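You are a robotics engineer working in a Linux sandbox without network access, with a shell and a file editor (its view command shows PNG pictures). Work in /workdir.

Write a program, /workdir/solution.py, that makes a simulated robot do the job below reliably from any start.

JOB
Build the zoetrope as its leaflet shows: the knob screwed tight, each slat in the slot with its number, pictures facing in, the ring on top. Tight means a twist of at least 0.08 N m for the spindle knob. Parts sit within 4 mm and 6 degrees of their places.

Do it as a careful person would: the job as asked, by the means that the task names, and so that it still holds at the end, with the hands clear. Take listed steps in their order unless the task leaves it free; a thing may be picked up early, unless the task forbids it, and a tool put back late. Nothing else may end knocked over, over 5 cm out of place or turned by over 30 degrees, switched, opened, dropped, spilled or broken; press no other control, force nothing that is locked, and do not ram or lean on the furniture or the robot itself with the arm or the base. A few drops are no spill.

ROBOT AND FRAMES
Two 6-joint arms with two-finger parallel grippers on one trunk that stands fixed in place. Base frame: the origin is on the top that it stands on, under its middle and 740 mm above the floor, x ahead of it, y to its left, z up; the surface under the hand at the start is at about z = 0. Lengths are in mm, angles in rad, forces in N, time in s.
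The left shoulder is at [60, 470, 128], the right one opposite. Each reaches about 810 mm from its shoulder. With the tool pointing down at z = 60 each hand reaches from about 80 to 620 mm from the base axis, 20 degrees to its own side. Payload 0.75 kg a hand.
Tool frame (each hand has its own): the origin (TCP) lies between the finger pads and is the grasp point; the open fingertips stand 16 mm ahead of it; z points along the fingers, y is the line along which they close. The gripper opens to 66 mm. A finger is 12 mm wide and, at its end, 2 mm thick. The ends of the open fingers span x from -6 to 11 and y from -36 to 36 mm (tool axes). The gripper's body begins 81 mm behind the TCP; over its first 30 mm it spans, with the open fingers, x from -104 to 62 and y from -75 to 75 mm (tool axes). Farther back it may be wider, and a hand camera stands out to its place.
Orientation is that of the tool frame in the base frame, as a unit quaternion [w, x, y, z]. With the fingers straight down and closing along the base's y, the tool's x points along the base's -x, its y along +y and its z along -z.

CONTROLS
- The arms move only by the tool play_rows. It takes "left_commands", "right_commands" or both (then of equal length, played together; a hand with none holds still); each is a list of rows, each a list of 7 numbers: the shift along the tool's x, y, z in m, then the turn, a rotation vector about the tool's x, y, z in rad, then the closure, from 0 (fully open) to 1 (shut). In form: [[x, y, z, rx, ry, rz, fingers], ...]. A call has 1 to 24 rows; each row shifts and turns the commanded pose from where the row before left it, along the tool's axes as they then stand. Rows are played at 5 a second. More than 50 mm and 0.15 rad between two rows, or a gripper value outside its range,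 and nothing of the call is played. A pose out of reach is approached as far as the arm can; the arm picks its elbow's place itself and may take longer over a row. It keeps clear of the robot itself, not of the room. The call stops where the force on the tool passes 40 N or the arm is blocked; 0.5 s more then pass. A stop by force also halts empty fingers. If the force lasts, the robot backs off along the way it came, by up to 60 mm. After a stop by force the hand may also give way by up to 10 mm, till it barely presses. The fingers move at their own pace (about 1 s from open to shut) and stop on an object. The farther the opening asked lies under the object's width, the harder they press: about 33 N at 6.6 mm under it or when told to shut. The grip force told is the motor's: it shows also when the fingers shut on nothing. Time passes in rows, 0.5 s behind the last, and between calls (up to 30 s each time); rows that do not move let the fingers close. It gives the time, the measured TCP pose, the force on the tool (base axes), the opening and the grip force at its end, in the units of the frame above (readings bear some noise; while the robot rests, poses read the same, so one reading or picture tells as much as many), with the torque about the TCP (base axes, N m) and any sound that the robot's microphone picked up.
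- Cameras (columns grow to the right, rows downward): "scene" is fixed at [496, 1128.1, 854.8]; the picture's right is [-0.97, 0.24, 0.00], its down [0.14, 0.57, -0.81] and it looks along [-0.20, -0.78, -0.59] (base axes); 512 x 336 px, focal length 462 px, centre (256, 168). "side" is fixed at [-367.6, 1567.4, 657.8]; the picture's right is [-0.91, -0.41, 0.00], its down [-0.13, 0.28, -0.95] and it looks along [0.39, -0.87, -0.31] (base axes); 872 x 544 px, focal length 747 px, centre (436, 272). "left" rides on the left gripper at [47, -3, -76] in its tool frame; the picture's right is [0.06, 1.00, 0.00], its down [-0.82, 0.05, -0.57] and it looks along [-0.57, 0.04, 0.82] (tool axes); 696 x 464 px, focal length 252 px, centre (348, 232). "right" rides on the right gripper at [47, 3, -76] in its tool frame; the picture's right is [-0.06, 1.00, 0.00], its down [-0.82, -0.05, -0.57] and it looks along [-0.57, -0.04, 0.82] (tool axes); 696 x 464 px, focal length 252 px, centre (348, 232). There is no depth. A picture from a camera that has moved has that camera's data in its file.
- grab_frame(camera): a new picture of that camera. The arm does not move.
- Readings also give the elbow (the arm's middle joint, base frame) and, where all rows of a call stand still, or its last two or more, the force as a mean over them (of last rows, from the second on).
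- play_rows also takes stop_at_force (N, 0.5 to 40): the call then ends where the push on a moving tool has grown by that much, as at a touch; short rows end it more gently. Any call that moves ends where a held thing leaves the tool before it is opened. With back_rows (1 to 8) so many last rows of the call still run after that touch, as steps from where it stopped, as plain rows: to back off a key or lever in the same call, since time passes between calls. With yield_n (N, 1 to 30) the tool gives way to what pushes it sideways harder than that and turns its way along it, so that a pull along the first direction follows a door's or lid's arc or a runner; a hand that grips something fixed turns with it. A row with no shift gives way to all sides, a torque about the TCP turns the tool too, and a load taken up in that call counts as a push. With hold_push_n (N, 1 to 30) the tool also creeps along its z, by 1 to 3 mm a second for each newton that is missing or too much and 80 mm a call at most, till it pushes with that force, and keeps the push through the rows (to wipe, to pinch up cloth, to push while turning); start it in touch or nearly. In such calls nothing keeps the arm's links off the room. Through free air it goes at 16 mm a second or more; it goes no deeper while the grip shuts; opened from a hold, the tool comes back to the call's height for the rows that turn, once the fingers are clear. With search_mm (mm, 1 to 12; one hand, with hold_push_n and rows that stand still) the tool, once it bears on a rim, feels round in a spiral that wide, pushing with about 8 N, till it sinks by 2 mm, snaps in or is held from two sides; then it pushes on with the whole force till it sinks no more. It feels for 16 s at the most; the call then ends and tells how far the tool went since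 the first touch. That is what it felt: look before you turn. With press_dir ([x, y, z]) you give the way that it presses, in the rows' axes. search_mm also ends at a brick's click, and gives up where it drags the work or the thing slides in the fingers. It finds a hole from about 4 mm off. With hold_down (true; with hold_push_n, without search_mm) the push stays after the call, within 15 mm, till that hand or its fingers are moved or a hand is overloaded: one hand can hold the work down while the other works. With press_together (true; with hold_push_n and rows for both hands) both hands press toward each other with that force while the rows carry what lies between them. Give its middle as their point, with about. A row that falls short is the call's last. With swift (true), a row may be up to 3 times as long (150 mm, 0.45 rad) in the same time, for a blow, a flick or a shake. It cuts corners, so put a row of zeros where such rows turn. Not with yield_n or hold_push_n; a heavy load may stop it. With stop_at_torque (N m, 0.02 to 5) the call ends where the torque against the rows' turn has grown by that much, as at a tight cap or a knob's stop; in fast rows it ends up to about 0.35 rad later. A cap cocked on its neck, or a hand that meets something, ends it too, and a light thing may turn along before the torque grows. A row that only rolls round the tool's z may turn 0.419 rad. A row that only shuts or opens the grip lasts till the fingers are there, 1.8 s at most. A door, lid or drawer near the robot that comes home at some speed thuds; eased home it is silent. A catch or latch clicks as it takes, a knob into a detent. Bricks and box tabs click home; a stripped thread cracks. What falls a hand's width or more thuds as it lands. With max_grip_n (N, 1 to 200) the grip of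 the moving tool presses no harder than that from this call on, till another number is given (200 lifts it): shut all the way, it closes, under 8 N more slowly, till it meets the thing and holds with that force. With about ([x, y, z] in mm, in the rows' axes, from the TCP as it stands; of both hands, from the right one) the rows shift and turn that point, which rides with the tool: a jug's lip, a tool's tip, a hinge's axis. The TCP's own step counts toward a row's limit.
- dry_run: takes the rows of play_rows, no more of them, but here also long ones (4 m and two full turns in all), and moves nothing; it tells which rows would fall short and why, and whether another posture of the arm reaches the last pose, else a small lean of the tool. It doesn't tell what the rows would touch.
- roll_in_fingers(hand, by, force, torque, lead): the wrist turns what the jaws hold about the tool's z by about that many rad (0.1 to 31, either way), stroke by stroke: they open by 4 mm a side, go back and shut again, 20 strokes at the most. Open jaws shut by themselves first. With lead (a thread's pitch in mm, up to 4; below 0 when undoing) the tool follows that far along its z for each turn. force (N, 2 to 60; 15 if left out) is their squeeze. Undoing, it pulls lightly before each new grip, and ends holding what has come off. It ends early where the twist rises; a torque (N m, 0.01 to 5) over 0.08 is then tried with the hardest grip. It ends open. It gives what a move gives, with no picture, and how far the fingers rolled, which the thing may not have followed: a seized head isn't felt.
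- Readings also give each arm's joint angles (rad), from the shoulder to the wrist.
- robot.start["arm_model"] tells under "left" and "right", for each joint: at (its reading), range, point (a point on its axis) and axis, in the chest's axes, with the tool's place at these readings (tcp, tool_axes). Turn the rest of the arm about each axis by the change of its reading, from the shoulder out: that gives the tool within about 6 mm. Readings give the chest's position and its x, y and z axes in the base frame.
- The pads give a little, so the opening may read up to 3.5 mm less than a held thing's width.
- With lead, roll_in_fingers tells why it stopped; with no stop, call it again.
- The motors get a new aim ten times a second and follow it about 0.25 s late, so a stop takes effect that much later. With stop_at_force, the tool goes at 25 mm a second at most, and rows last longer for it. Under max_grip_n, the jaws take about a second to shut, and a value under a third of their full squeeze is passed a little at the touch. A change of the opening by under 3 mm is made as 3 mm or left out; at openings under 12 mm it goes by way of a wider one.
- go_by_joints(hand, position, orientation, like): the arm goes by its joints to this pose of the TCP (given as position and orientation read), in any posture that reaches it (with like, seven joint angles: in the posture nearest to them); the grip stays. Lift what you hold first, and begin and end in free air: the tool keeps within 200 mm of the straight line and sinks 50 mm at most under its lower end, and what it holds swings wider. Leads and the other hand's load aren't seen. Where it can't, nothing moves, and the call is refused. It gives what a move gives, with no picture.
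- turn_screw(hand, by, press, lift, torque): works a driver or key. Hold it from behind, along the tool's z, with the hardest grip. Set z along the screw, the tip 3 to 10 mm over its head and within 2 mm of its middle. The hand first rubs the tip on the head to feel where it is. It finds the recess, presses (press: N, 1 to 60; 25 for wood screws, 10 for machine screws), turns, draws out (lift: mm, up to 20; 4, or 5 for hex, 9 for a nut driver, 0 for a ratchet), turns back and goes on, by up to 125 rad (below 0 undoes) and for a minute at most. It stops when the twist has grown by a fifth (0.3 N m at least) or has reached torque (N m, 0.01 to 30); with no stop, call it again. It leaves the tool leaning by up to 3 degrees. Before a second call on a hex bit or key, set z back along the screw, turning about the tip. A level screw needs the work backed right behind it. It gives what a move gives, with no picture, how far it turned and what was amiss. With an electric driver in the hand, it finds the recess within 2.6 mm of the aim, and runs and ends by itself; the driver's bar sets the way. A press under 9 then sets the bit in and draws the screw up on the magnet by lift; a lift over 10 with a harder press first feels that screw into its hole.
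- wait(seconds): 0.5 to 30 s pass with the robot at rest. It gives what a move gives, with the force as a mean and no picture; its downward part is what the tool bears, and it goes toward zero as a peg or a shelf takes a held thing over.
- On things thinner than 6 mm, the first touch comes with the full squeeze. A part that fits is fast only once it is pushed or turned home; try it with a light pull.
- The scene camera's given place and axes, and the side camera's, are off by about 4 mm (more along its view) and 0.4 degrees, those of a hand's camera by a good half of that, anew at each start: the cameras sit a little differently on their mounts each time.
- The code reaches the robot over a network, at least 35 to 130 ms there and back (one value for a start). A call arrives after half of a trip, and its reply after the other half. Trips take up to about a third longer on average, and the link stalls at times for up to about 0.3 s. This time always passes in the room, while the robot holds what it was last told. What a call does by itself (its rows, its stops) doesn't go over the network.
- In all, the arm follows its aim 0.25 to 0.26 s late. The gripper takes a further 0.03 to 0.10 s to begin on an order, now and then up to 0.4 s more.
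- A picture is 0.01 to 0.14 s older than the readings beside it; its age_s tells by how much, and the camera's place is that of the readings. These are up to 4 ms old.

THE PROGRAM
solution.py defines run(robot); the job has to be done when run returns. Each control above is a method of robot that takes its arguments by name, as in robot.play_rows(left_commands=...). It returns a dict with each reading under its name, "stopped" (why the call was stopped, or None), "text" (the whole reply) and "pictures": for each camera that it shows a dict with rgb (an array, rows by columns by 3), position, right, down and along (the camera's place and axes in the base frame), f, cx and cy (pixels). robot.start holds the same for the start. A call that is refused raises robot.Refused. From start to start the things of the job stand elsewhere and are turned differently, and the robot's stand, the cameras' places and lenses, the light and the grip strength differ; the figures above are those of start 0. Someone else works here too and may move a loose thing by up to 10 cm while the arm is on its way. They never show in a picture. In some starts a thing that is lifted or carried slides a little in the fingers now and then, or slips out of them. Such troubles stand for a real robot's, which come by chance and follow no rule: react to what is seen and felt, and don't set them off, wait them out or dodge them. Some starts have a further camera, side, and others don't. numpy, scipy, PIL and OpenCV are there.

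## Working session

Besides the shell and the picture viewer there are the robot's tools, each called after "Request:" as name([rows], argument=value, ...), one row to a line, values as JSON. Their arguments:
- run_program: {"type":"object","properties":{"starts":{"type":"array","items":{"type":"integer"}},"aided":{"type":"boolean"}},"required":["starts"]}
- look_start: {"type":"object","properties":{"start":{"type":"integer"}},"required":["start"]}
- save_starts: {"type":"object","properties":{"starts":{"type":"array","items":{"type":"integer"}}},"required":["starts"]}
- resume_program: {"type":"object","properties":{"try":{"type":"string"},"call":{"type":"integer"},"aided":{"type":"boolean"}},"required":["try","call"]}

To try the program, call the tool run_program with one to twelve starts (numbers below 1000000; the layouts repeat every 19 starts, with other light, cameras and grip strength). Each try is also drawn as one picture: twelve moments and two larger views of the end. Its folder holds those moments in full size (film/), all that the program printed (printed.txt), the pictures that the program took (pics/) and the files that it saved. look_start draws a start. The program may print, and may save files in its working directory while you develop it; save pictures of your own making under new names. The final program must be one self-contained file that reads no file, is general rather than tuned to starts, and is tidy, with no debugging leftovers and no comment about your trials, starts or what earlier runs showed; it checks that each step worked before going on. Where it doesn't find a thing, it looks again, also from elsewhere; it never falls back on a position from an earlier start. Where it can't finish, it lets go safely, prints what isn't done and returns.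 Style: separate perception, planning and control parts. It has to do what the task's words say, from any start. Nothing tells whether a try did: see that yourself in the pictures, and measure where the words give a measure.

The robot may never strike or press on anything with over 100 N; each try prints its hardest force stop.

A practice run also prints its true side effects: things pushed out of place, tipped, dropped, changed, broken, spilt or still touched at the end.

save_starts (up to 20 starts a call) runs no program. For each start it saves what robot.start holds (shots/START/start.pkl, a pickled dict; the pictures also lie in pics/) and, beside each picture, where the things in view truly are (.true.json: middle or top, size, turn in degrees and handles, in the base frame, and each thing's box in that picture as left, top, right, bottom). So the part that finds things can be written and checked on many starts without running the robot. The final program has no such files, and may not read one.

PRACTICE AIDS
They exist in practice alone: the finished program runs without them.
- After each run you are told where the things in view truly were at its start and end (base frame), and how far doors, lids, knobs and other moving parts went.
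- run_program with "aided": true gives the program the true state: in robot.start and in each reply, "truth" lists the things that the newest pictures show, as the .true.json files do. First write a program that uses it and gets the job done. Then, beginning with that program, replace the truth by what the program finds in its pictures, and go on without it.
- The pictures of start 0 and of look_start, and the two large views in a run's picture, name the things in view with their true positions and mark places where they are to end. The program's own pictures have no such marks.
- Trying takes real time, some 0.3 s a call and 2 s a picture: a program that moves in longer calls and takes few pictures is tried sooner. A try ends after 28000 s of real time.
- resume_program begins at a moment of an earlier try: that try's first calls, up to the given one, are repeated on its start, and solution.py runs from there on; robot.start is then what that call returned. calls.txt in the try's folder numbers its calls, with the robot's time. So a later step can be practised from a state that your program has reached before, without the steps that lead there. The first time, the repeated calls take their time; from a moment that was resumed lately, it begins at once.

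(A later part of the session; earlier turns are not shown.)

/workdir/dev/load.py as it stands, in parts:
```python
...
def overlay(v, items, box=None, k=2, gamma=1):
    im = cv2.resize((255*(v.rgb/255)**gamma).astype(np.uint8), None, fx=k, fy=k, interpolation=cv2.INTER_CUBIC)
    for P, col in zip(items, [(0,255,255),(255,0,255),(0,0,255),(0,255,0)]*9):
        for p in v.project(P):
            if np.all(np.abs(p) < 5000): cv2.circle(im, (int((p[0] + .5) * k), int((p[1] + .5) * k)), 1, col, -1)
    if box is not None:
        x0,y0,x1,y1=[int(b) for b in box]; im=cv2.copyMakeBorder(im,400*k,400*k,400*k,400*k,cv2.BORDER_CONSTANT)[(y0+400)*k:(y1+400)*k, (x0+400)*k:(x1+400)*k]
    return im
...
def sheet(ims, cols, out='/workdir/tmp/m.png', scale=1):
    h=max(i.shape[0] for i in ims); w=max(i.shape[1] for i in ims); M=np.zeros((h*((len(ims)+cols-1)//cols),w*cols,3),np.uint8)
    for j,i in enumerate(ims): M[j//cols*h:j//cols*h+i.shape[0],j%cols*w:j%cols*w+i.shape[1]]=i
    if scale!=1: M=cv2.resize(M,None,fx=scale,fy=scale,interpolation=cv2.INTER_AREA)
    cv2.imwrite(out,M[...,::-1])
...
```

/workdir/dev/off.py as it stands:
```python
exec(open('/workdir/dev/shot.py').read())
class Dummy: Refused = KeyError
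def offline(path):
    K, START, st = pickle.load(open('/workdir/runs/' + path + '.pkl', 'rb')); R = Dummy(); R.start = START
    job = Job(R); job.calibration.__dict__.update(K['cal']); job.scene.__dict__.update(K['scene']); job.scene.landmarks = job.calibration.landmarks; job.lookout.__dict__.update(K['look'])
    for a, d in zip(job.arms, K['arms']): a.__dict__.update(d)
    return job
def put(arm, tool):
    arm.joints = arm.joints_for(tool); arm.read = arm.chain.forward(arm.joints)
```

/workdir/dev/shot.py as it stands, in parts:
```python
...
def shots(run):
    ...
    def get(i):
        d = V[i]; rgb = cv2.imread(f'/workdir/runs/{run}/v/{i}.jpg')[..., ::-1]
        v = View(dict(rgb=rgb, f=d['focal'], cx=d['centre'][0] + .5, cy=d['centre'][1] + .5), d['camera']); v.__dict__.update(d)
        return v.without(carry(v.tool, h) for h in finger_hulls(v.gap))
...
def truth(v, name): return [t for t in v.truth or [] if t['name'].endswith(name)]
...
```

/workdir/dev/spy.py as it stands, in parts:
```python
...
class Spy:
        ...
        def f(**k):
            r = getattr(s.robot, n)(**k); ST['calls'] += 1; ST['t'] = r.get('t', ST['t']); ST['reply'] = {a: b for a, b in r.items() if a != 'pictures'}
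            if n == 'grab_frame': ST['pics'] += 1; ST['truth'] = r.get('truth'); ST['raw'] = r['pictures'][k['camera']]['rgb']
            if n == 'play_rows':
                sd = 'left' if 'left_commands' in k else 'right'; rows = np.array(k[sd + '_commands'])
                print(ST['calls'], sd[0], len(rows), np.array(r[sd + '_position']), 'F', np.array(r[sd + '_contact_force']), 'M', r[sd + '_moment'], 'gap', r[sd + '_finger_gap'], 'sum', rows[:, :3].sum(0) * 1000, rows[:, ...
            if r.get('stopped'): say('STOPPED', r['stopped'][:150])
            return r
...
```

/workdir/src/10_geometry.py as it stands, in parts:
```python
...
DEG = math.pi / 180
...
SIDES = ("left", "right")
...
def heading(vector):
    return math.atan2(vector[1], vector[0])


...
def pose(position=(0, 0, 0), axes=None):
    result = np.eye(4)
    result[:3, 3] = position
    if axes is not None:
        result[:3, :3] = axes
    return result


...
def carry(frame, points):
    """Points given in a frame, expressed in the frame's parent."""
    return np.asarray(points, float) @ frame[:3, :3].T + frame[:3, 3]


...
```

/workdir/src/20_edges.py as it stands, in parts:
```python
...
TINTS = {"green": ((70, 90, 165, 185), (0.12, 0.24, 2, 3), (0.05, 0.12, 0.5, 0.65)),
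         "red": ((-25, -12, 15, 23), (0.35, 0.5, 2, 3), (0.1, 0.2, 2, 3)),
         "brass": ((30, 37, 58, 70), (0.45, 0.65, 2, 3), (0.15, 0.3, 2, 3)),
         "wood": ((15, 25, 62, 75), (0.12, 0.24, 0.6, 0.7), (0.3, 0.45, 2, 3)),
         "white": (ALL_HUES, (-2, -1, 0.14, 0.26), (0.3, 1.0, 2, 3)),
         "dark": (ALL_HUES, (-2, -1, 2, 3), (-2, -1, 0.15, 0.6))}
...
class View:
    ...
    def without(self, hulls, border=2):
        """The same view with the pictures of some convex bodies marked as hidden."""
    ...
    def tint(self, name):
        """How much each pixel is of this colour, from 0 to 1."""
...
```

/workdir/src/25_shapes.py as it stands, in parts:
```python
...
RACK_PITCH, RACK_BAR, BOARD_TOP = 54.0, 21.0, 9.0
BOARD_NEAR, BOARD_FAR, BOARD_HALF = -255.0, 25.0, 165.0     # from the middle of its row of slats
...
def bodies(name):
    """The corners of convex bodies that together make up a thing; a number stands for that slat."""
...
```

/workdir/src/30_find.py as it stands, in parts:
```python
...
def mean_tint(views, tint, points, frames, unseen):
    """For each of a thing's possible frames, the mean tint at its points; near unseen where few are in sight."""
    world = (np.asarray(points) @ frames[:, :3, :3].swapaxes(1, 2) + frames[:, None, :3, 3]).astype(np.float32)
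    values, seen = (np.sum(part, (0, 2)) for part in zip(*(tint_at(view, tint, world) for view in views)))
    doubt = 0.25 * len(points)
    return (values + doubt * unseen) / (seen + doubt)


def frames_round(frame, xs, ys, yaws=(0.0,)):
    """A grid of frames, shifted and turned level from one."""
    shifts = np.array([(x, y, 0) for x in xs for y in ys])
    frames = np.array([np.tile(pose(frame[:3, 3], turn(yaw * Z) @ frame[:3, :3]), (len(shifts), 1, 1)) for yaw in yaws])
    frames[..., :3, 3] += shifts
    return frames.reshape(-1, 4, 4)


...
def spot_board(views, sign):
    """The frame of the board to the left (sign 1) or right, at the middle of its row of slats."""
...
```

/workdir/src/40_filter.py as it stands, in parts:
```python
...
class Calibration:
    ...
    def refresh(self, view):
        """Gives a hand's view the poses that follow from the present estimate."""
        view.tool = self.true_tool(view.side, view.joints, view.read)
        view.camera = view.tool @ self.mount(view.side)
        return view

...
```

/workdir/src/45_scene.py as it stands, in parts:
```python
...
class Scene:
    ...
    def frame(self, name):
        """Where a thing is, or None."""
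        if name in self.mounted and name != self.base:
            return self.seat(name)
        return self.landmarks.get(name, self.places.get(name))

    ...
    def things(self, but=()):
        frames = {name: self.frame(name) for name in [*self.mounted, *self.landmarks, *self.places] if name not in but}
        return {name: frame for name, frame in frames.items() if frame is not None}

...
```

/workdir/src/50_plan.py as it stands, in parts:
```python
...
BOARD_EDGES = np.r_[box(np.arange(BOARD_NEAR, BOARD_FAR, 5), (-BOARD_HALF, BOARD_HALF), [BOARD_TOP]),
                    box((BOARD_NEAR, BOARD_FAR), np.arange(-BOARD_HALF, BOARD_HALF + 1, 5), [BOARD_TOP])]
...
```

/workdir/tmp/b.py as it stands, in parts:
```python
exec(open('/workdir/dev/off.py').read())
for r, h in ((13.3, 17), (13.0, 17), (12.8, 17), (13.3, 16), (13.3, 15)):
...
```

```bash
cd /workdir && sed -n 1,60p runs/025_start78/out.txt | cut -c1-220; echo; sed -n 295,330p runs/025_start89/out.txt | cut -c1-220
```

```text
   0     0  survey 
  13    18   sight v1 disc -> True fit(0.95,291) d[-0.9 -7.1  0.8  2.7 -1.  -2.8] m2 est [229.7 203.2  20.8] ^6.6>170 true [228.0, 208.0, 21.0] ^6>83.0
  13    18   sight v2 disc -> True fit(0.97,476) d[ -0.2   1.    0.  -10.7  -0.6   1.2] m3 est [229.  204.9  21. ] ^6.5>172 true [228.0, 208.0, 21.0] ^6>83.0
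  13    18   sight v3 disc -> True fit(0.96,476) d[ 0.7 -0.   0.  -1.2  2.9 -1.5] m1 est [226.2 205.6  20.2] ^6.0>172 true [228.0, 208.0, 21.0] ^6>83.0
  13    18   sight v4 disc -> False fit(0.00,0) d[0. 0. 0. 0. 0. 0.]
  13    18   sight v5 disc -> False fit(0.00,0) d[0. 0. 0. 0. 0. 0.]
  13    18   sight v6 disc -> False fit(0.00,0) d[0. 0. 0. 0. 0. 0.]
  13    18   sight v1 foot -> True fit(0.93,148) d[ 0.1  0.2  0.1  1.8  0.1 -1.7] m2 est [324.   30.   47.5] ^0.0>0 true [324.0, 34.0, 47.0] ^0>-92.0
  13    18   sight v2 foot -> True fit(0.91,147) d[ 0.1  0.  -0.1 -1.5 -0.9 -0.7] m2 est [323.1  29.3  47.5] ^0.0>0 true [324.0, 34.0, 47.0] ^0>-92.0
  13    18   sight v3 foot -> True fit(0.94,153) d[ 0.  -0.1  0.  -0.2 -0.7 -0. ] m1 est [323.   28.6  47.5] ^0.0>0 true [324.0, 34.0, 47.0] ^0>-92.0
  13    18   sight v4 foot -> False fit(0.00,0) d[0. 0. 0. 0. 0. 0.]
  13    18   sight v5 foot -> True fit(0.83,60) d[ 0.1 -0.1 -0.4  0.9  2.2 -0.8] m2 est [325.3  30.3  47.5] ^0.0>0 true [324.0, 34.0, 47.0] ^0>-92.0
  13    18   sight v6 foot -> True fit(0.93,65) d[-0.1 -0.   0.1  1.8 -0.3  1.2] m3 est [326.   30.8  47.5] ^0.0>0 true [324.0, 34.0, 47.0] ^0>-92.0
  13    18   study L disc
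  15    24    sight v7 disc -> True fit(0.98,474) d[ 0.   0.1 -0.1 -0.6 -0.1  0.1] m2 est [227.7 206.4  22.2] ^5.9>173 true [228.0, 208.0, 21.0] ^6>83.0
  17    26    sight v8 disc -> True fit(0.95,410) d[ 0.1  0.  -0.  -0.1  0.1  0. ] m0 est [227.5 206.3  22.2] ^5.9>173 true [228.0, 208.0, 21.0] ^6>83.0
  19    30    sight v9 disc -> True fit(0.98,455) d[-0.   0.  -0.  -0.2 -0.5 -0. ] m1 est [227.3 206.2  22.1] ^5.9>173 true [228.0, 208.0, 21.0] ^6>83.0
  19    30   study L foot
  21    33    sight v10 foot -> True fit(0.83,132) d[ 0.1  0.   0.2 -0.5  1.8  1.1] m10 est [324.7  31.   47.5] ^0.0>0 true [324.0, 34.0, 47.0] ^0>-92.0
  23    35    sight v11 foot -> True fit(0.77,118) d[ 0.1  0.   0.  -0.4  0.9 -0.4] m4 est [324.8  31.2  47.5] ^0.0>0 true [324.0, 34.0, 47.0] ^0>-92.0
  25    39    sight v12 foot -> True fit(0.83,124) d[ 0.   0.1  0.  -0.5  0.7  0. ] m4 est [324.7  31.2  47.5] ^0.0>0 true [324.0, 34.0, 47.0] ^0>-92.0
  38    57   sight v13 disc -> False fit(0.50,248) d[-0.  -0.4 -0.3  3.6  5.7 -2.6]
  38    57   sight v14 disc -> False fit(0.61,81) d[ 0.3  2.8 -2.3 -0.2  7.7 -1. ]
  38    57   sight v15 disc -> False fit(0.00,0) d[0. 0. 0. 0. 0. 0.]
  38    57   sight v16 disc -> False fit(0.00,0) d[0. 0. 0. 0. 0. 0.]
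  38    57   sight v17 disc -> False fit(0.80,8) d[-0.3  0.1  0.  -1.1 -3.1 -3.4]
  38    57   sight v18 disc -> False fit(0.00,0) d[0. 0. 0. 0. 0. 0.]
  38    57   sight v13 foot -> True fit(0.93,151) d[ 0.5 -1.5  1.9  7.  17.9  2.6] m3 est [327.1  33.1  47.5] ^0.0>0 true [324.0, 34.0, 47.0] ^0>-92.0
  38    57   sight v14 foot -> True fit(0.89,145) d[-0.2 -0.3 -0.7  4.6  0.2 -0.2] m1 est [327.9  33.9  47.5] ^0.0>0 true [324.0, 34.0, 47.0] ^0>-92.0
  38    57   sight v15 foot -> True fit(0.92,97) d[ 0.1 -0.1 -0.1  1.   2.2  1.2] m2 est [329.1  34.7  47.5] ^0.0>-0 true [324.0, 34.0, 47.0] ^0>-92.0
  38    57   sight v16 foot -> False fit(0.00,0) d[0. 0. 0. 0. 0. 0.]
  38    57   sight v17 foot -> True fit(0.93,114) d[ 0.  -0.2  0.2 -1.2 -0.5  1. ] m5 est [329.   34.7  47.5] ^0.0>-0 true [324.0, 34.0, 47.0] ^0>-92.0
  38    57   sight v18 foot -> True fit(1.00,56) d[ 0.1  0.  -0.  -0.3  0.8  1.3] m1 est [328.8  34.6  47.5] ^0.0>-0 true [324.0, 34.0, 47.0] ^0>-92.0
  38    57   study R foot
  40    63    sight v19 foot -> True fit(0.84,127) d[-0.1 -0.1 -0.3 -2.1 -2.1  0.9] m12 est [327.7  33.9  47.5] ^0.0>-0 true [324.0, 34.0, 47.0] ^0>-92.0
  42    64    sight v20 foot -> True fit(0.80,113) d[ 0.  -0.   0.  -0.7 -0.4 -0.2] m5 est [327.7  34.   47.5] ^0.0>-0 true [324.0, 34.0, 47.0] ^0>-92.0
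  44    67    sight v21 foot -> True fit(0.87,123) d[ 0.  -0.1  0.1 -0.9  0.8  0.3] m6 est [327.3  33.7  47.5] ^0.0>-0 true [324.0, 34.0, 47.0] ^0>-92.0
  44    67   candidates  -> ([ 269. -236.    9.])
  44    67   candidates  -> ([201.  328.5   0. ],[ 480.  -493.5    0. ],[ 556.5 -475.5    0. ])
  44    67   candidates  -> ([208.5 414.    0. ],[201. 327.   0.],[615.  451.5   0. ],[ 223.5 -223.5    0. ],[624.  325.5   0. ])
  44    67   candidates  -> ([ 438.  -415.5    9. ],[ 415.5 -417.     9. ],[ 430.5 -436.5    9. ],[ 427.5 -396.     9. ],[ 453. -432.    9.])
  44    67  read_racks 
  54    92  read_racks  -> None [(1, [499.0, -259.0]), (3, [498.0, -420.0]), (6, [499.0, -204.0]), (8, [499.0, -367.0]), (10, [499.0, -150.0]), (11, [499.0, -313.0])]
  54    92  find ring
  56    95   candidates  -> ([ 269.  -231.5    9. ])
  56    95   likeliest v26 ring -> (0.98,[ 265.9 -236.2    9.8]^0.4>0)
  56    95   recognise ring [ 269. -236.    9.] -> v26 est [ 265.9 -236.3   17.8] ^0.4>0 
  56    95  find knob
  58    98   candidates  -> ([ 436.5 -417.     9. ],[ 453. -432.    9.],[ 420. -402.    9.],[ 420. -432.    9.],[ 453. -402.    9.])
  58    98   likeliest v27 knob -> (0.84,[ 437.6 -417.     9. ]^0.2>0)
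  58    98   recognise knob [ 438.  -415.5    9. ] -> v27 est [ 437.6 -417.    17. ] ^0.2>0 
  58    98  find spacer
  61   103   candidates  -> ([211.5 412.5   0. ],[615. 333.   0.],[406.5 213.    9. ],[346.5 256.5   9. ],[144.  214.5   0. ])
  61   103   likeliest v28 spacer -> (0.87,[202.9 414.1   9.5]^88.3>-1)
  61   103   recognise spacer [208.5 414.    0. ] -> v28 est [208.9 414.    9.7] ^88.3>-1 true [208.0, 412.0, 9.0] ^90>89.0
  61   103  find bearing
  63   106   candidates  -> ([199.5 328.5   0. ],[483. 222.   9.],[216.  313.5   0. ],[475.5 243.    9. ],[183.  313.5   0. ])
  63   106   likeliest v29 bearing -> (0.70,[200.2 327.7   0.1]^0.1>0)
  65   109   candidates  -> ([199.5 327.    0. ],[216. 342.   0.],[183. 342.   0.],[217.5 313.5   0. ])
  65   109   likeliest v30 bearing -> (0.88,[200.  327.9  -0. ]^0.0>-0)

 452   750    refit v83 8 -> True fit(0.89,47) d[-0.1  0.5 -1.3 -1.7 -0.2 -0.5] est [ 447.6 -280.6   54. ] ^0.2>-1 true [450.0, -280.0, 52.0] ^0>-91.0
 456   755    close_on R -> True gap 2.0 off [ 0.3  0.4 -0.2 -0.1  0.8 -1.2]
 461   769   check_load R -> v84 fit(0.89,47) d[-0.1  0.5 -1.3 -1.7 -0.2 -0.5] slid [ 0.1  0.   0.7 -0.4  0.1  1.5]est [157.3   5.6 115.6] ^0.2>-153 true [159.0, 5.0, 114.0] ^0>118.0
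 461   769   confirm_base R v84
 461   769    sight v84 disc -> True fit(0.96,145) d[-0.1  0.1 -0.  -0.4 -0.2 -0. ] m1 est [235.2  47.3  61.4] ^0.2>88 true [236.0, 46.0, 61.0] ^0>-1.0
 469   777   lower 12.8 went 11.5 [-59.9 -34.   56.9] gap 1.7
 470   779   lower 9.9 went 5.6 [-59.5 -34.3  51.3] gap 1.7
 472   782   swing_round R 0.55 -> None
 473   783   lower 4.0 went 0.3 [-32.7 -59.9  51.3] gap 1.7
 476   787  check_seat 8
 477   787   sight v85 disc -> True fit(0.91,103) d[-0.  -0.   1.6  0.3 -0.3 -0.1] m0 est [235.5  47.   61.4] ^0.2>121 true [237.0, 46.0, 61.0] ^0>31.0
 477   787   fit_at_seat v85 8 -> fit(0.46,29) fit(0.46,29) d[ 1.4  4.1 -0.5  0.2 -0.9 -4.8] est [205.7 -14.5  90.5] ^4.5>-120 true [205.0, -12.0, 95.0] ^3>151.0
 480   793   sight v86 disc -> True fit(0.99,223) d[ 0.   0.1 -0.2  0.1  0.1  0.1] m1 est [235.5  47.   61.4] ^0.3>121 true [237.0, 46.0, 61.0] ^0>31.0
 480   793   fit_at_seat v86 8 -> fit(0.98,52) fit(0.98,52) d[-2.7  1.2 -0.   0.6  1.2 -2.2] est [203.9  -9.2  93.3] ^3.1>-119 true [205.0, -12.0, 95.0] ^3>151.0
 482   796   sight v87 disc -> True fit(0.98,197) d[ 0.1 -0.   0.  -0.3  0.1  0. ] m1 est [235.4  47.1  61.4] ^0.3>121 true [237.0, 46.0, 61.0] ^0>31.0
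 482   796   fit_at_seat v87 8 -> fit(0.98,52) fit(0.98,52) d[-3.2  0.9 -1.4 -0.5  0.5 -2. ] est [202.5  -9.6  93.4] ^3.3>-121 true [205.0, -12.0, 95.0] ^3>151.0
 484   799   sight v88 disc -> True fit(0.99,221) d[ 0.   0.1  0.  -0.1  0.3  0.2] m1 est [235.4  47.1  61.4] ^0.3>121 true [237.0, 46.0, 61.0] ^0>31.0
 484   799   fit_at_seat v88 8 -> fit(1.00,53) fit(1.00,53) d[-2.8  1.3 -0.1  0.7  0.8 -1.9] est [203.9  -9.5  93.5] ^3.2>-119 true [205.0, -12.0, 95.0] ^3>151.0
 484   799   TROUBLE check_seat the slat 8 does not sit in its place
 484   799  EXC Trouble('the slat 8 does not sit in its place') [('mount', 2601), ('mount', 2444), ('check_seat', 2215)]
 485   801  insert_slat 8
 485   801   bring_slot_round 8
 489   808    sight v89 disc -> True fit(0.89,154) d[ 0.1 -0.   0.  -0.1  0.6 -0.1] m3 est [235.3  47.3  61.4] ^0.3>121 true [237.0, 46.0, 61.0] ^0>31.0
 495   814    close_on L -> True gap 1.7 off [-0.2  0.2 -0.1  1.  -0.3  0.5]
 496   818    swing_round L -0.80 -> None
 499   822    confirm_base L
 502   824     sight v90 disc -> True fit(0.88,159) d[-0.   0.  -0.   0.5  0.5 -0. ] m1 est [235.7  47.7  61.4] ^0.3>76 true [237.0, 47.0, 61.0] ^0>-14.0
 502   824   pick 8
 502   824    choose_grip 8 -> (L,[ 0.   3.5 84. ]^180.0>-90,25.00) tool [207.1 -11.3 134.8]^0.3>-29
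 505   829    refit v91 8 -> False fit(0.43,23) d[ 1.4 -1.6 -0.2 -2.5  1.  -0.2] est [203.9  -9.6  93.4] ^0.3>-119 true [191.0, -1.0, 95.0] ^3>136.0
 505   829    find 8
 505   829     read_racks 
 515   844     read_racks  -> None [(9, [427.0, 478.0]), (10, [451.0, -65.0]), (11, [449.0, -227.0]), (12, [432.0, 316.0])]
 515   844    find 8
 515   844     read_racks 
 525   859     read_racks  -> None [(9, [427.0, 478.0]), (10, [451.0, -65.0]), (11, [448.0, -227.0]), (12, [432.0, 316.0])]
```

```bash
cd /workdir && python dev/shot.py 025_start78 22 23 24 25 && sed -n 595,640p runs/025_start83/out.txt | head -0; grep -n -A42 "KEPT ring" runs/025_start83/out.txt | cut -c1-210
```

```text
375: 586   919  KEPT ring
376- 586   919  lay_ring 
377- 586   919   pick ring
378- 586   919    choose_grip ring -> (R,[ 38.  -58.7  19. ]^180.0>-150,39.90) tool [ 350.9 -315.4   28.6]^0.6>30
379- 590   926    refit v95 ring -> True fit(0.99,132) d[-0.5  0.1  0.  -2.2 -1.4 -0.1] est [ 310.7 -257.8   18.2] ^0.2>0 
380- 595   932    close_on R -> True gap 15.4 off [-0.  -0.5  0.1  0.8  0.9 -1. ]
381- 597   938   confirm_base R
382- 600   942    sight v96 disc -> True fit(0.92,88) d[ 0.1 -0.   0.   0.2 -0.   0.1] m0 est [282.7  -1.2  61.3] ^0.1>-180 true [283.0, -2.0, 61.0] ^0>89.0
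383- 601   942   check_load R v96 -> v97 fit(0.90,244) d[ 0.7  0.2 -0.  -0.   0.4  0.6] slid [-0.7 -0.   0.  -0.1  0.3 -0.6]est [280.4  -0.9 173.7] ^0.4>-15 
384- 605   947   lower 22.7 went 16.4 [ -0.3   0.2 124.7] gap 15.0
385- 608   950  centre_ring 
386- 609   950   sight v98 disc -> False fit(0.12,11) d[ 0.  -0.   0.  -0.8  2.4 -0. ]
387- 609   950   fit_at_seat v98 ring -> fit(0.98,120) fit(0.98,120) d[ 2.8 -4.4  0.  -1.5  0.5  6. ] est [280.6  -1.2 139. ] ^5.2>-0 
388- 613   958   sight v99 disc -> False fit(0.00,0) d[0. 0. 0. 0. 0. 0.]
389- 613   958   fit_at_seat v99 ring -> fit(0.87,195) fit(0.87,195) d[ 2.7 -4.4  0.  -1.2  0.8  5.8] est [280.9  -0.8 138.8] ^5.2>-0 
390- 615   960   sight v100 disc -> False fit(0.19,7) d[ 0.   0.  -0.  -4.5 -2.5 -0. ]
391- 615   960   fit_at_seat v100 ring -> fit(0.97,219) fit(0.97,219) d[ 2.7 -4.5  0.  -1.4  0.6  6. ] est [280.7  -1.  139. ] ^5.3>-0 
392- 617   963   sight v101 disc -> False fit(0.25,8) d[-0.   0.   0.  -5.7 -2.5 -0. ]
393- 617   963   fit_at_seat v101 ring -> fit(0.93,214) fit(0.93,214) d[ 2.7 -4.4  0.  -1.4  0.6  5.9] est [280.7  -1.1 138.9] ^5.1>-0 
394- 617   963  check_seat ring
395- 618   963   sight v102 disc -> False fit(0.19,9) d[-0.   0.  -0.  -3.6 -5.9  0. ]
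396- 618   963   fit_at_seat v102 ring -> fit(0.95,217) fit(0.95,217) d[ 2.7 -4.4 -0.  -1.4  0.6  5.8] est [280.7  -1.1 138.8] ^5.2>-0 
397- 620   966   sight v103 disc -> False fit(0.11,8) d[ 0.  -0.  -0.   4.6 -0.8 -0. ]
398- 620   966   fit_at_seat v103 ring -> fit(0.94,205) fit(0.94,205) d[ 2.7 -4.4  0.  -1.4  0.9  5.9] est [280.7  -0.8 138.9] ^5.2>-0 
399- 622   968   sight v104 disc -> False fit(0.29,12) d[-0.   0.  -0.  -1.4 -5.3 -0. ]
400- 622   968   fit_at_seat v104 ring -> fit(0.95,216) fit(0.95,216) d[ 2.6 -4.5 -0.  -1.3  0.4  6. ] est [280.8  -1.2 139. ] ^5.2>-0 
401- 624   971   sight v105 disc -> False fit(0.18,7) d[-0.  -0.   0.  -7.7 -4.4 -0. ]
402- 624   971   fit_at_seat v105 ring -> fit(0.93,212) fit(0.93,212) d[ 2.8 -4.5 -0.  -1.2  0.8  5.9] est [280.8  -0.9 138.8] ^5.3>-0 
403- 624   971   TROUBLE check_seat the ring does not sit in its place
404- 624   971  EXC Trouble('the ring does not sit in its place') [('mount', 2601), ('mount', 2444), ('check_seat', 2215)]
405- 624   971  lay_ring 
406- 624   971   pick ring
407- 624   971    choose_grip ring -> (R,[-62.2 -31.9  19. ]^180.0>-60,39.90) tool [218.5 -32.9 149.8]^0.0>120
408- 627   977    refit v106 ring -> True fit(0.76,124) d[ 1.9 -4.2  0.   0.6  0.3  0.4] est [280.8  -0.9 139.2] ^4.6>-0 
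409- 634   984    close_on R -> True gap 16.0 off [ 0.2 -0.1  0.1  0.6 -1.3  2.2]
410- 635   986   confirm_base R
411- 637   989    sight v107 disc -> True fit(0.97,94) d[-0.  -0.2  0.  -0.4 -0.6  0.1] m1 est [282.4  -1.7  61.3] ^0.1>-180 true [283.0, -2.0, 61.0] ^0>89.0
412- 638   989   check_load R v107 -> v108 fit(0.91,247) d[ 1.  -0.4 -0.3  2.1 -4.   0.1] slid [ 0.8 -0.6  0.4  4.5  0.2 -0.1]est [283.2  -4.6 181.2] ^5.3>-0 
413- 642   994   lower 22.7 went 16.7 [  1.3   0.4 124.4] gap 16.0
414- 645   998  centre_ring 
415- 646   998   sight v109 disc -> False fit(0.11,7) d[ 0.  -0.   0.  -4.3 -3.9  0. ]
416- 646   998   fit_at_seat v109 ring -> fit(0.99,141) fit(0.99,141) d[-0.2 -0.1  0.   5.6  2.6 -0. ] est [288.    0.9 133. ] ^0.2>0 
417- 650  1006   sight v110 disc -> False fit(0.36,5) d[ 0.   0.  -0.  13.3 22.   0. ]
```

View /workdir/tmp/m.png

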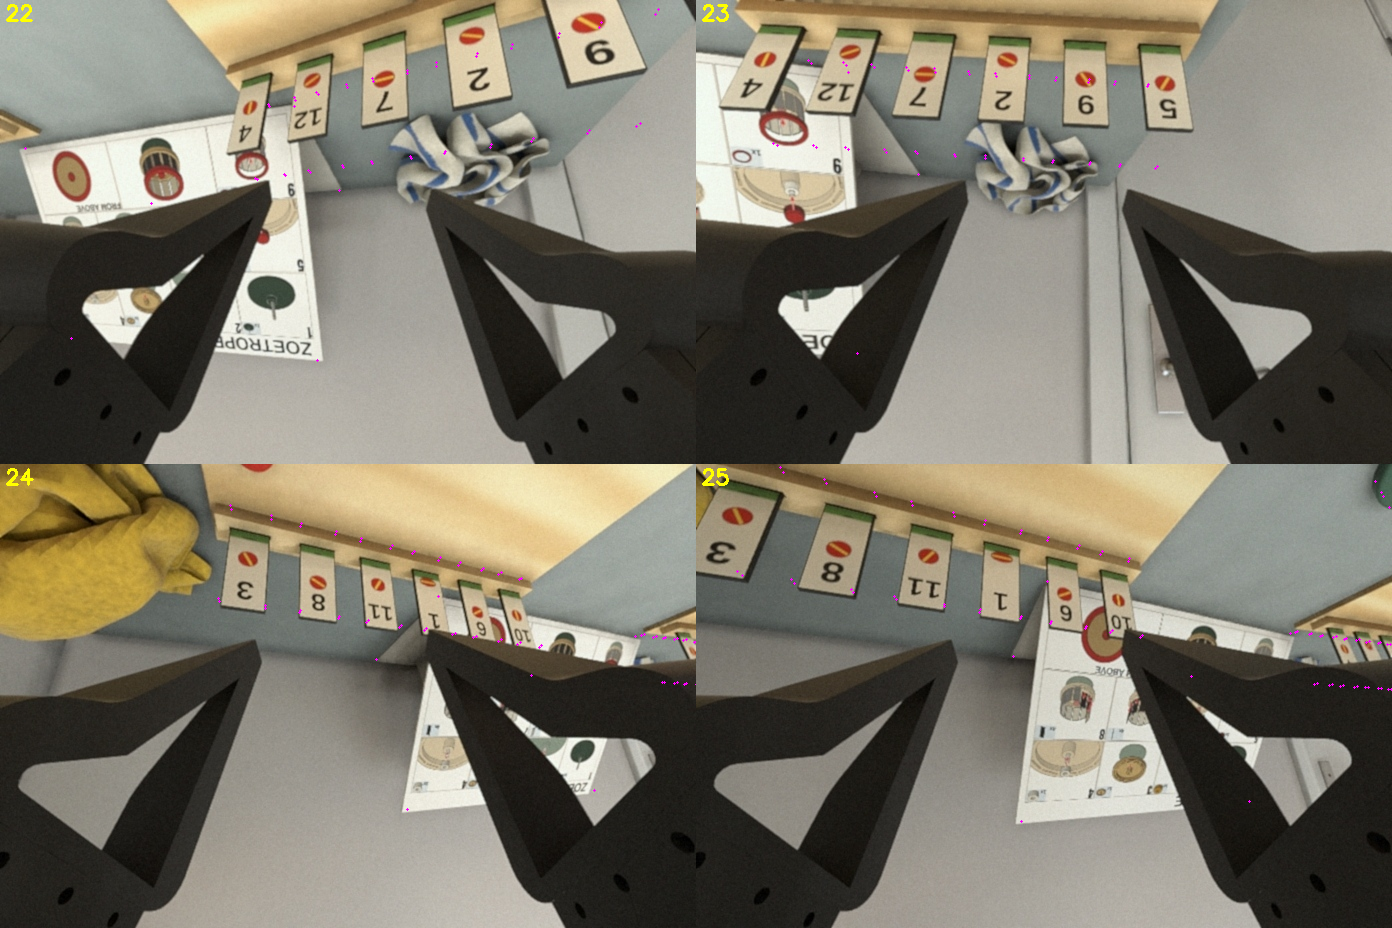

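```bash
cd /workdir && cat > tmp/b1.py <<'E'
exec(open('/workdir/dev/off.py').read())
g=shots('025_start78'); job=offline('025_start78/k_bearing')
print({k:(v[:3,3],heading(v[:3,0])/DEG) for k,v in job.scene.boards.items()})
V=[job.calibration.refresh(g(i)) for i in range(1,13)]
print(g(22).things[('left',0)][:3,3], g(22).things[('left',5)][:3,3])
b=spot_board(V[:6],1); print(b[:3,3],heading(b[:3,0])/DEG)
ims=[]
for v in V[:6]:
    im=overlay(v,[carry(b,BOARD_EDGES)],k=1); ims.append(im)
for v in V[:6]:
    ims.append(np.repeat((v.tint('wood')*255).astype(np.uint8)[...,None],3,2))
sheet(ims,3,scale=.7)
E
python tmp/b1.py
```

```text
{'left': (array([530.04, 349.46,   0.01]), 4.209968428035954), 'right': (array([ 502.07, -288.89,    0.01]), 0.011864720187040042)}
[539.42 215.33   9.  ] [520.58 484.67   9.  ]
[530. 350.   0.] 4.0
```

View /workdir/tmp/m.png

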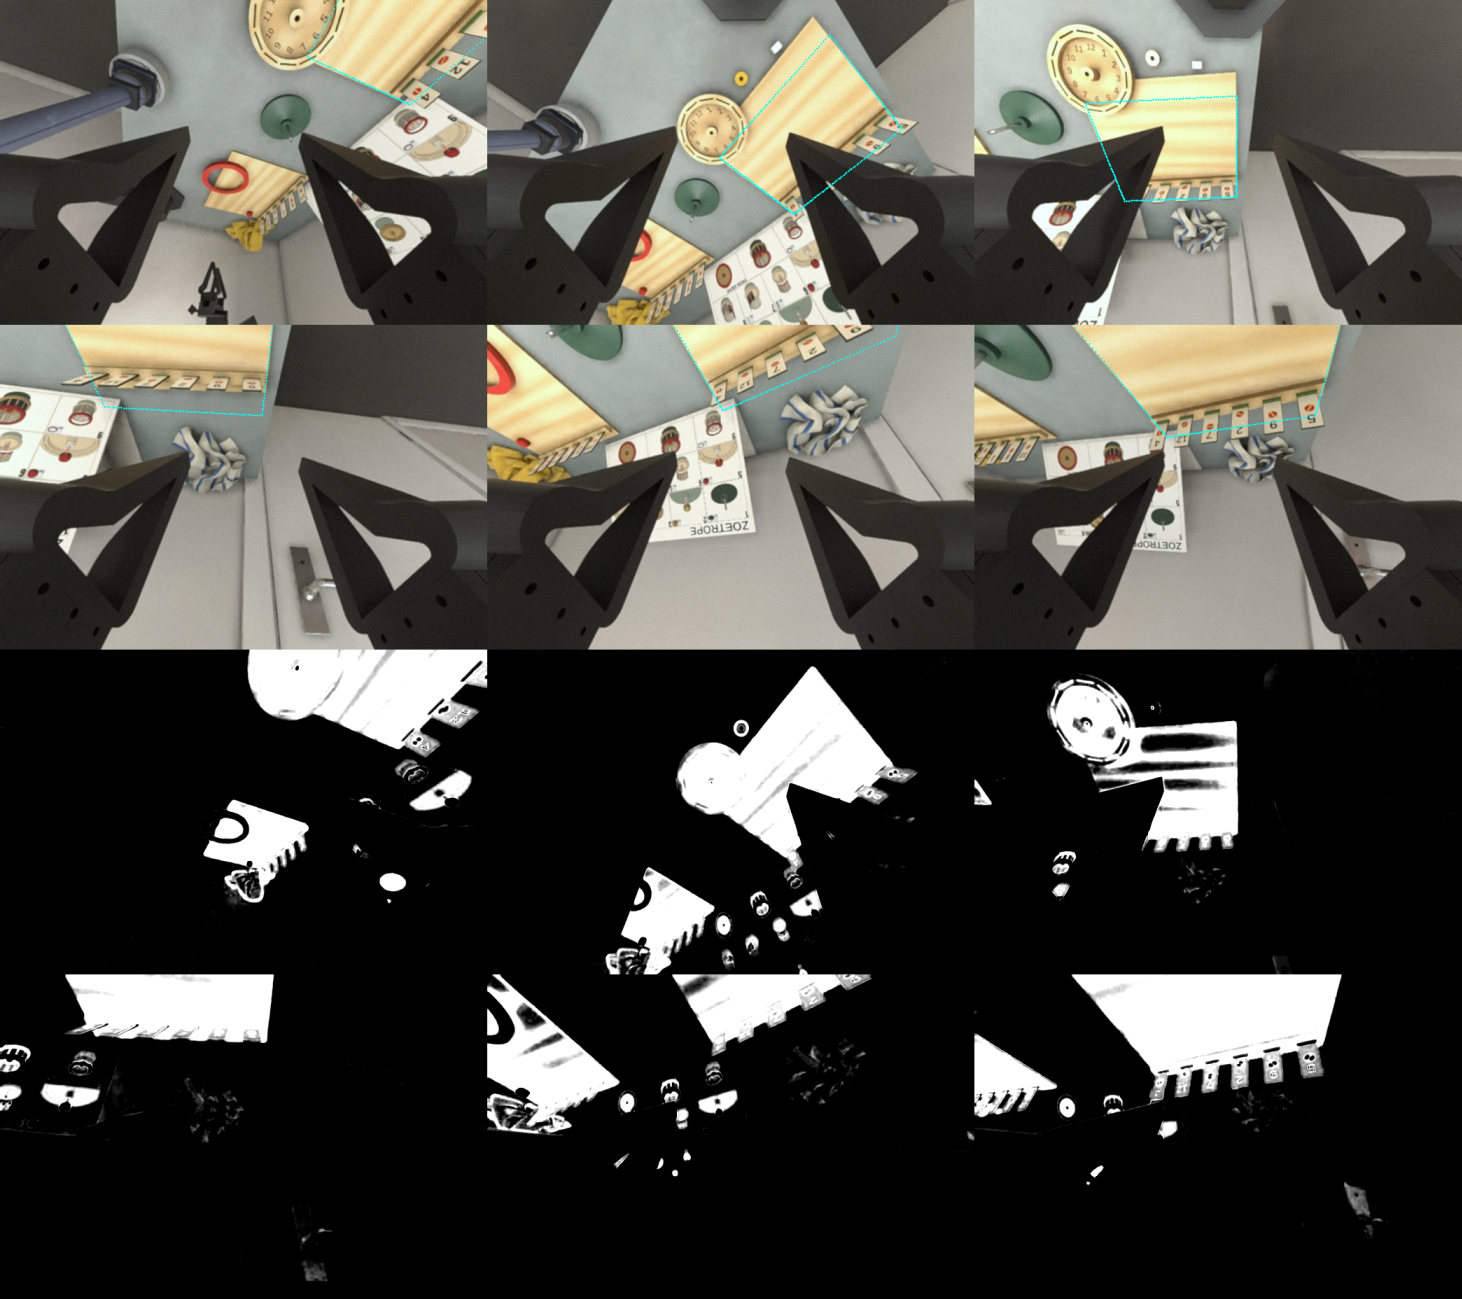

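```bash
cd /workdir && cat > dev/boards.py <<'E'
exec(open('/workdir/dev/off.py').read())
import sys
def cases():
    for d in sorted(glob.glob('/workdir/runs/02[2-9]_start*')):
        run=os.path.basename(d)
        if not os.path.exists(d+'/k_bearing.pkl') or not os.path.exists(d+'/shots.pkl'): continue
        try: job=offline(run+'/k_bearing')
        except Exception as e: continue
        g=shots(run); tr=job.robot.start.get('truth')
        if not tr or 1 not in g.all: continue
        lines=open(d+'/out.txt').read().split('\n')
        P=np.array([t['middle'] for t in tr if t['name'].endswith('slat')])
        if len(P)<12: continue
        V=[job.calibration.refresh(g(i)) for i in range(1,22) if i in g.all]
        yield run,job,V,P
if __name__=='__main__':
  for run,job,V,P in cases():
    out=[]
    for side,sign in zip(SIDES,(1,-1)):
        Q=P[np.argsort(P[:,1])][6:] if sign>0 else P[np.argsort(P[:,1])][:6]
        own=[v for v in V if v.side==side][:6]
        e=[]
        for b in (spot_board(own,sign), ):
            e.append('None' if b is None else '%5.1f %5.1f %4.1f'%(*(b[:2,3]-Q.mean(0)[:2]),(heading(b[:3,1])-heading(Q[-1]-Q[0]))/DEG))
        out.append(' | '.join(e))
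    print(run,'   '.join(out),flush=True)
E
time python dev/boards.py
```

```text
Traceback (most recent call last):
  File "/workdir/dev/boards.py", line 17, in <module>
    for run,job,V,P in cases():
                       ~~~~~^^
  File "/workdir/dev/boards.py", line 12, in cases
    P=np.array([t['middle'] for t in tr if t['name'].endswith('slat')])
                ~^^^^^^^^^^
KeyError: 'middle'

real	0m0.355s
user	0m0.319s
sys	0m0.036s
```

```bash
cd /workdir && python - <<'E'
exec(open('/workdir/dev/off.py').read())
job=offline('025_start78/k_bearing'); print(job.robot.start['truth'][4])
E
grep -n "def both" -A12 dev/spy.py
```

```text
{'name': 'picture slat', 'centre': [498.0, -254.0, 52.0], 'size': [30.0, 3.0, 85.0], 'yaw': -89.0, 'tilt': 1, 'foot_top_z': [9.0, 94.0]}
52:def both(name, F): return '' if F is None else f'est {centre(name, F)} ^{tilt_of(F) / DEG:.1f}>{heading(F[:3, 0]) / DEG:.0f} ' + true_of(name, centre(name, F))
53-_look = Arm.look
54-def look(self):
55-    v = _look(self); v.id = ST['pics']; os.makedirs('v', exist_ok=True); cv2.imwrite('v/%d.jpg' % v.id, np.clip(v.rgb, 0, 255).astype(np.uint8)[..., ::-1], [cv2.IMWRITE_JPEG_QUALITY, 97])
56-    SHOTS.append(dict(id=v.id, side=v.side, camera=v.camera, tool=v.tool, gap=v.gap, focal=v.focal, centre=v.centre, truth=ST['truth'], load=self.load, as_taken=self.as_taken, in_hand=self.in_hand, things=JOB.scene.things(), mounted=list(JOB.scene.mounted), boards=dict(JOB.scene.boards), joints=v.joints, read=v.read))
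57-    return v
58-Arm.look = look
59-_best = best_fit
60-def best_fit(*a, **k):
61-    ST['fit'] = _best(*a, **k); ST['moved'] = twist_between(a[2], ST['fit'].pose) * U6; return ST['fit']
62-lastfit = lambda: brief(ST.get('fit')) + ' d' + str(ST.get('moved'))
63-exec(open('/workdir/dev/hooks.py').read())
64-def keep(name):
```

```bash
cd /workdir && sed -i "s/t\['middle'\]/t['centre']/" dev/boards.py && time python dev/boards.py
```

```text
022_start0   4.5   5.0  1.2     7.0   5.0  1.1
022_start1  -8.3  -1.8 -0.1    -4.0  -0.5  1.1
022_start10   0.5   6.5  0.6     4.3   4.5  0.7
022_start16  -2.0  -5.0 -0.5   -15.8  -7.5 -1.2
022_start4   0.7  -1.0 -0.1    -5.0  -0.5  0.6
023_start40   0.8   1.2  0.1    -0.7  -1.5  0.2
023_start41   3.0   3.5  0.0     6.0   3.7  1.1
023_start43   2.0   1.0  0.0     5.5   1.5  1.8
023_start45  -1.5   0.3  0.3     2.0   3.5  0.4
023_start46   7.3  -1.5 -0.8     7.8   1.5  0.8
023_start49   2.0  -2.0 -0.6    -2.8  -2.5 -0.8
023_start50   3.3   1.0  0.1     1.8   1.2  0.5
023_start51  -1.5   1.5 -0.3    -6.0   3.5  1.0
023_start52  -5.0   2.5  0.0     0.0   1.5  0.7
023_start53   8.5   3.0  0.3     3.3  -1.5 -0.5
023_start55  -5.0   1.0  0.0     1.0  -0.2  0.4
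023_start56  -6.7   9.0  0.8     4.0   4.0 -0.4
024_start59   1.2   0.2 -0.1    -1.0  -0.3 -0.0
024_start60   1.5   2.0 -0.2     6.0   6.0  1.3
024_start64  -3.2   2.0  0.2     2.0   3.5  0.4
024_start70   0.0   0.5 -0.3    -4.5   2.0  1.0
024_start72   5.5   0.5  0.3     3.8   0.5  0.7
024_start74   0.5   1.0  0.0    -5.2   0.5 -0.4
025_start78  43.3   4.2 -0.9    -4.2  -3.5  0.2
025_start81   1.5  -1.5  0.0     7.0   1.5  1.8
025_start83  -3.0   1.3  0.1     0.5   2.5  0.6
025_start84   8.7   1.0 -0.8    10.5   1.0  0.8
025_start87   2.0  -1.5 -0.4    -3.3  -1.2 -0.8
025_start88  -4.2   5.5  0.7    -2.2  -0.8 -0.1
025_start89   0.0   0.5 -0.3    -4.5   2.0  1.0
025_start90  -4.5   1.0  0.0    -1.5   3.0  1.3
025_start94  -2.3   4.5 -0.4     2.8   6.5  0.0
real	0m33.850s
user	0m33.529s
sys	0m0.420s
```

```bash
cd /workdir && cat > tmp/b2.py <<'E'
exec(open('/workdir/dev/boards.py').read().split("if __name__=='__main__':")[0])
g=shots('025_start78'); v=g(3)
for r in range(110,240,8):
    p=v.rgb[r,330]; print(r,p,cv2.cvtColor(p[None,None]/255,cv2.COLOR_RGB2HSV)[0,0])
print('table',v.rgb[60,300],cv2.cvtColor(v.rgb[60,300][None,None]/255,cv2.COLOR_RGB2HSV)[0,0])
E
python tmp/b2.py
```

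```text
110 [242. 236. 174.] [54.71  0.28  0.95]
118 [242. 242. 182.] [60.    0.25  0.95]
126 [243. 253. 200.] [71.32  0.21  0.99]
134 [240. 252. 204.] [75.    0.19  0.99]
142 [243. 247. 188.] [64.07  0.24  0.97]
150 [244. 230. 165.] [49.37  0.32  0.96]
158 [244. 244. 182.] [60.    0.25  0.96]
166 [245. 255. 200.] [70.91  0.22  1.  ]
174 [243. 229. 166.] [49.09  0.32  0.95]
182 [245. 236. 177.] [52.06  0.28  0.96]
190 [241. 249. 192.] [68.42  0.23  0.98]
198 [244. 249. 193.] [65.36  0.22  0.98]
206 [243. 237. 175.] [54.71  0.28  0.95]
214 [241. 216. 150.] [43.52  0.38  0.95]
222 [242. 228. 167.] [48.8   0.31  0.95]
230 [241. 239. 180.] [58.03  0.25  0.95]
238 [241. 217. 153.] [43.64  0.37  0.95]
table [186. 193. 186.] [120.     0.04   0.76]
```

```bash
cd /workdir && cat dev/ed.py && cat > tmp/b3.py <<'E'
exec(open('/workdir/dev/boards.py').read().split("if __name__=='__main__':")[0])
def margins(views, sign, truth, far):
    def border(inset):
        half, near = BOARD_HALF - inset, BOARD_NEAR + inset
        return np.array([(near, y, BOARD_TOP) for y in np.linspace(-150, 150, 10)]
                        + [(x, y, BOARD_TOP) for x in np.linspace(-240, 0, 8) for y in (-half, half)]
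                        + [(-10 - inset if inset > 0 else BOARD_FAR - inset, y, BOARD_TOP) for y in np.linspace(-150, 150, far)])
    frames = frames_round(pose(), np.arange(300, 620, 10), sign * np.arange(120, 480, 10), np.arange(-16, 17, 4) * DEG)
    s = mean_tint(views, 'wood', np.r_[border(5), border(14)], frames, 0.0) - mean_tint(views, 'wood', np.r_[border(-5), border(-14)], frames, 0.5)
    d = np.linalg.norm(frames[:, :2, 3] - truth[:2], axis=1)
    return s[d < 20].max(), s[d < 20].max() - s[d > 28].max()
R=[]
for run,job,V,P in cases():
    row=[]
    for side,sign in zip(SIDES,(1,-1)):
        Q=P[np.argsort(P[:,1])][6:] if sign>0 else P[np.argsort(P[:,1])][:6]
        own=[v for v in V if v.side==side][:6]; r=[]
        TINTS['wood']=((15, 25, 62, 75), (0.12, 0.24, 0.6, 0.7), (0.3, 0.45, 2, 3))
        r+=margins(own,sign,Q.mean(0),0)
        TINTS['wood']=((15, 25, 68, 85), (0.1, 0.2, 0.6, 0.7), (0.3, 0.45, 2, 3))
        for v in own:
            v.tints={}; v.rgb=np.minimum(v.rgb, np.percentile(v.rgb[...,0],99.9) if np.percentile(v.rgb[...,0],99.9)>225 else 255)
        r+=margins(own,sign,Q.mean(0),0); r+=margins(own,sign,Q.mean(0),10)
        d=carry(job.scene.frame('disc'),bodies('disc')[0]); 
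        r+=margins([v.without([d]) for v in own],sign,Q.mean(0),10)
        R.append(r); print(run,side,np.array(r),flush=True)
R=np.array(R); print(R.min(0),R.mean(0))
E
python tmp/b3.py | tail -22
```

```text
import glob
def sub(old, new, count=1):
    hits = [f for f in sorted(glob.glob('/workdir/src/*.py')) if old in open(f).read()]
    assert len(hits) == 1 and (count is None or open(hits[0]).read().count(old) == count), (hits, old[:80], [open(h).read().count(old) for h in hits])
    s = open(hits[0]).read(); open(hits[0], 'w').write(s.replace(old, new))
def redef(head, new):
    """Replaces the def (or method) that begins with head."""
    hits = [f for f in sorted(glob.glob('/workdir/src/*.py')) if head in open(f).read()]
    assert len(hits) == 1 and open(hits[0]).read().count(head) == 1, (hits, head)
    L = open(hits[0]).read().split('\n'); i = next(i for i, l in enumerate(L) if head in l); ind = len(L[i]) - len(L[i].lstrip()); j = i + 1
    while j < len(L) and (not L[j].strip() or len(L[j]) - len(L[j].lstrip()) > ind): j += 1
    while not L[j - 1].strip(): j -= 1
    new = new.strip('\n')
    if not new:
        while j < len(L) - 1 and not L[j].strip(): j += 1
    L[i:j] = new.split('\n') if new else []; open(hits[0], 'w').write('\n'.join(L))
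024_start72 right [0.66 0.18 0.65 0.16 0.55 0.05 0.55 0.05]
024_start74 left [0.68 0.15 0.68 0.13 0.62 0.09 0.7  0.12]
024_start74 right [0.69 0.2  0.68 0.2  0.6  0.1  0.6  0.1 ]
025_start78 left [ 0.56 -0.01  0.57  0.04  0.55  0.    0.62  0.02]
025_start78 right [0.63 0.17 0.63 0.16 0.59 0.08 0.59 0.08]
025_start81 left [0.74 0.27 0.71 0.26 0.59 0.11 0.59 0.11]
025_start81 right [0.69 0.17 0.67 0.17 0.63 0.15 0.63 0.15]
025_start83 left [0.78 0.26 0.77 0.26 0.7  0.21 0.7  0.2 ]
025_start83 right [0.82 0.26 0.81 0.26 0.65 0.16 0.65 0.16]
025_start84 left [0.76 0.16 0.76 0.15 0.6  0.04 0.6  0.03]
025_start84 right [0.64 0.25 0.63 0.25 0.53 0.07 0.53 0.07]
025_start87 left [0.79 0.23 0.79 0.23 0.7  0.12 0.69 0.11]
025_start87 right [0.71 0.21 0.71 0.22 0.61 0.06 0.61 0.06]
025_start88 left [0.58 0.13 0.58 0.13 0.58 0.1  0.63 0.11]
025_start88 right [ 0.53  0.07  0.56  0.09  0.49 -0.01  0.49 -0.01]
025_start89 left [0.75 0.25 0.74 0.25 0.63 0.12 0.62 0.11]
025_start89 right [0.59 0.24 0.56 0.23 0.59 0.21 0.59 0.21]
025_start90 left [0.77 0.23 0.77 0.23 0.66 0.11 0.66 0.11]
025_start90 right [0.64 0.19 0.64 0.18 0.56 0.09 0.56 0.09]
025_start94 left [0.65 0.1  0.65 0.11 0.58 0.11 0.62 0.12]
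025_start94 right [0.83 0.34 0.83 0.34 0.71 0.24 0.71 0.24]
[ 0.53 -0.01  0.54  0.03  0.49 -0.01  0.49 -0.01] [0.68 0.18 0.68 0.19 0.6  0.11 0.62 0.11]
```

```bash
cd /workdir && cat > tmp/b3.py <<'E'
exec(open('/workdir/dev/boards.py').read().split("if __name__=='__main__':")[0])
def margins(views, sign, truth):
    def near(inset): return np.array([(BOARD_NEAR + inset, y, BOARD_TOP) for y in np.linspace(-150, 150, 10)])
    def sides(inset): return np.array([(x, y, BOARD_TOP) for x in np.linspace(-240, 0, 8) for y in (-BOARD_HALF + inset, BOARD_HALF - inset)])
    frames = frames_round(pose(), np.arange(300, 620, 10), sign * np.arange(120, 480, 10), np.arange(-16, 17, 4) * DEG)
    a, b = [mean_tint(views, 'wood', np.r_[f(5), f(14)], frames, 0.0) - mean_tint(views, 'wood', np.r_[f(-5), f(-14)], frames, 0.5) for f in (near, sides)]
    d = np.linalg.norm(frames[:, :2, 3] - truth[:2], axis=1); r=[]
    for w in (.3,.4,.5):
        s=w*a+(1-w)*b; r+=[s[d < 20].max(), s[d < 20].max() - s[d > 28].max()]
    return r
R=[]
TINTS['wood']=((15, 25, 68, 85), (0.1, 0.2, 0.6, 0.7), (0.3, 0.45, 2, 3))
for run,job,V,P in cases():
    for side,sign in zip(SIDES,(1,-1)):
        Q=P[np.argsort(P[:,1])][6:] if sign>0 else P[np.argsort(P[:,1])][:6]
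        own=[v for v in V if v.side==side][:6]; r=[]
        for v in own:
            v.tints={}; v.rgb=np.minimum(v.rgb, np.percentile(v.rgb[...,0],99.9) if np.percentile(v.rgb[...,0],99.9)>225 else 255)
        r+=margins(own,sign,Q.mean(0))
        d=carry(job.scene.frame('disc'),bodies('disc')[0]); 
        r+=margins([v.without([d]) for v in own],sign,Q.mean(0))
        R.append(r)
        if min(r)<.14: print(run,side,np.array(r),flush=True)
R=np.array(R); print(R.min(0),R.mean(0))
E
python tmp/b3.py | tail -22
```

```text
022_start0 left [0.59 0.09 0.54 0.1  0.5  0.11 0.68 0.25 0.66 0.28 0.64 0.28]
022_start1 left [0.61 0.07 0.58 0.09 0.55 0.12 0.7  0.18 0.7  0.26 0.7  0.3 ]
022_start10 left [0.6  0.11 0.59 0.14 0.57 0.17 0.68 0.24 0.69 0.31 0.7  0.33]
022_start4 left [0.63 0.1  0.59 0.12 0.55 0.14 0.71 0.23 0.7  0.29 0.69 0.33]
023_start40 left [0.55 0.07 0.52 0.11 0.51 0.15 0.67 0.17 0.67 0.24 0.67 0.31]
023_start41 left [0.61 0.13 0.57 0.18 0.54 0.19 0.71 0.23 0.69 0.3  0.68 0.34]
023_start49 right [0.65 0.13 0.63 0.2  0.62 0.27 0.65 0.13 0.63 0.2  0.62 0.27]
023_start50 left [0.6  0.12 0.56 0.14 0.52 0.16 0.67 0.19 0.65 0.25 0.63 0.31]
023_start50 right [0.56 0.1  0.57 0.15 0.58 0.21 0.56 0.1  0.57 0.15 0.58 0.21]
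023_start53 left [0.63 0.1  0.59 0.15 0.56 0.17 0.73 0.21 0.72 0.29 0.71 0.36]
023_start56 left [0.64 0.12 0.59 0.14 0.54 0.14 0.71 0.21 0.68 0.2  0.65 0.17]
024_start59 left [0.55 0.05 0.52 0.09 0.5  0.15 0.66 0.15 0.67 0.23 0.68 0.31]
024_start72 left [0.65 0.13 0.6  0.16 0.56 0.17 0.73 0.23 0.71 0.3  0.7  0.35]
025_start78 left [0.58 0.05 0.55 0.09 0.52 0.13 0.69 0.16 0.69 0.22 0.68 0.28]
025_start88 left [0.59 0.14 0.55 0.16 0.51 0.17 0.67 0.23 0.66 0.29 0.65 0.34]
025_start88 right [0.56 0.09 0.57 0.15 0.58 0.2  0.56 0.09 0.57 0.15 0.58 0.2 ]
025_start94 left [0.65 0.1  0.61 0.14 0.57 0.16 0.74 0.22 0.74 0.3  0.73 0.3 ]
[0.53 0.05 0.52 0.09 0.5  0.11 0.53 0.09 0.54 0.15 0.54 0.17] [0.68 0.2  0.66 0.25 0.65 0.29 0.71 0.23 0.7  0.29 0.69 0.33]
```

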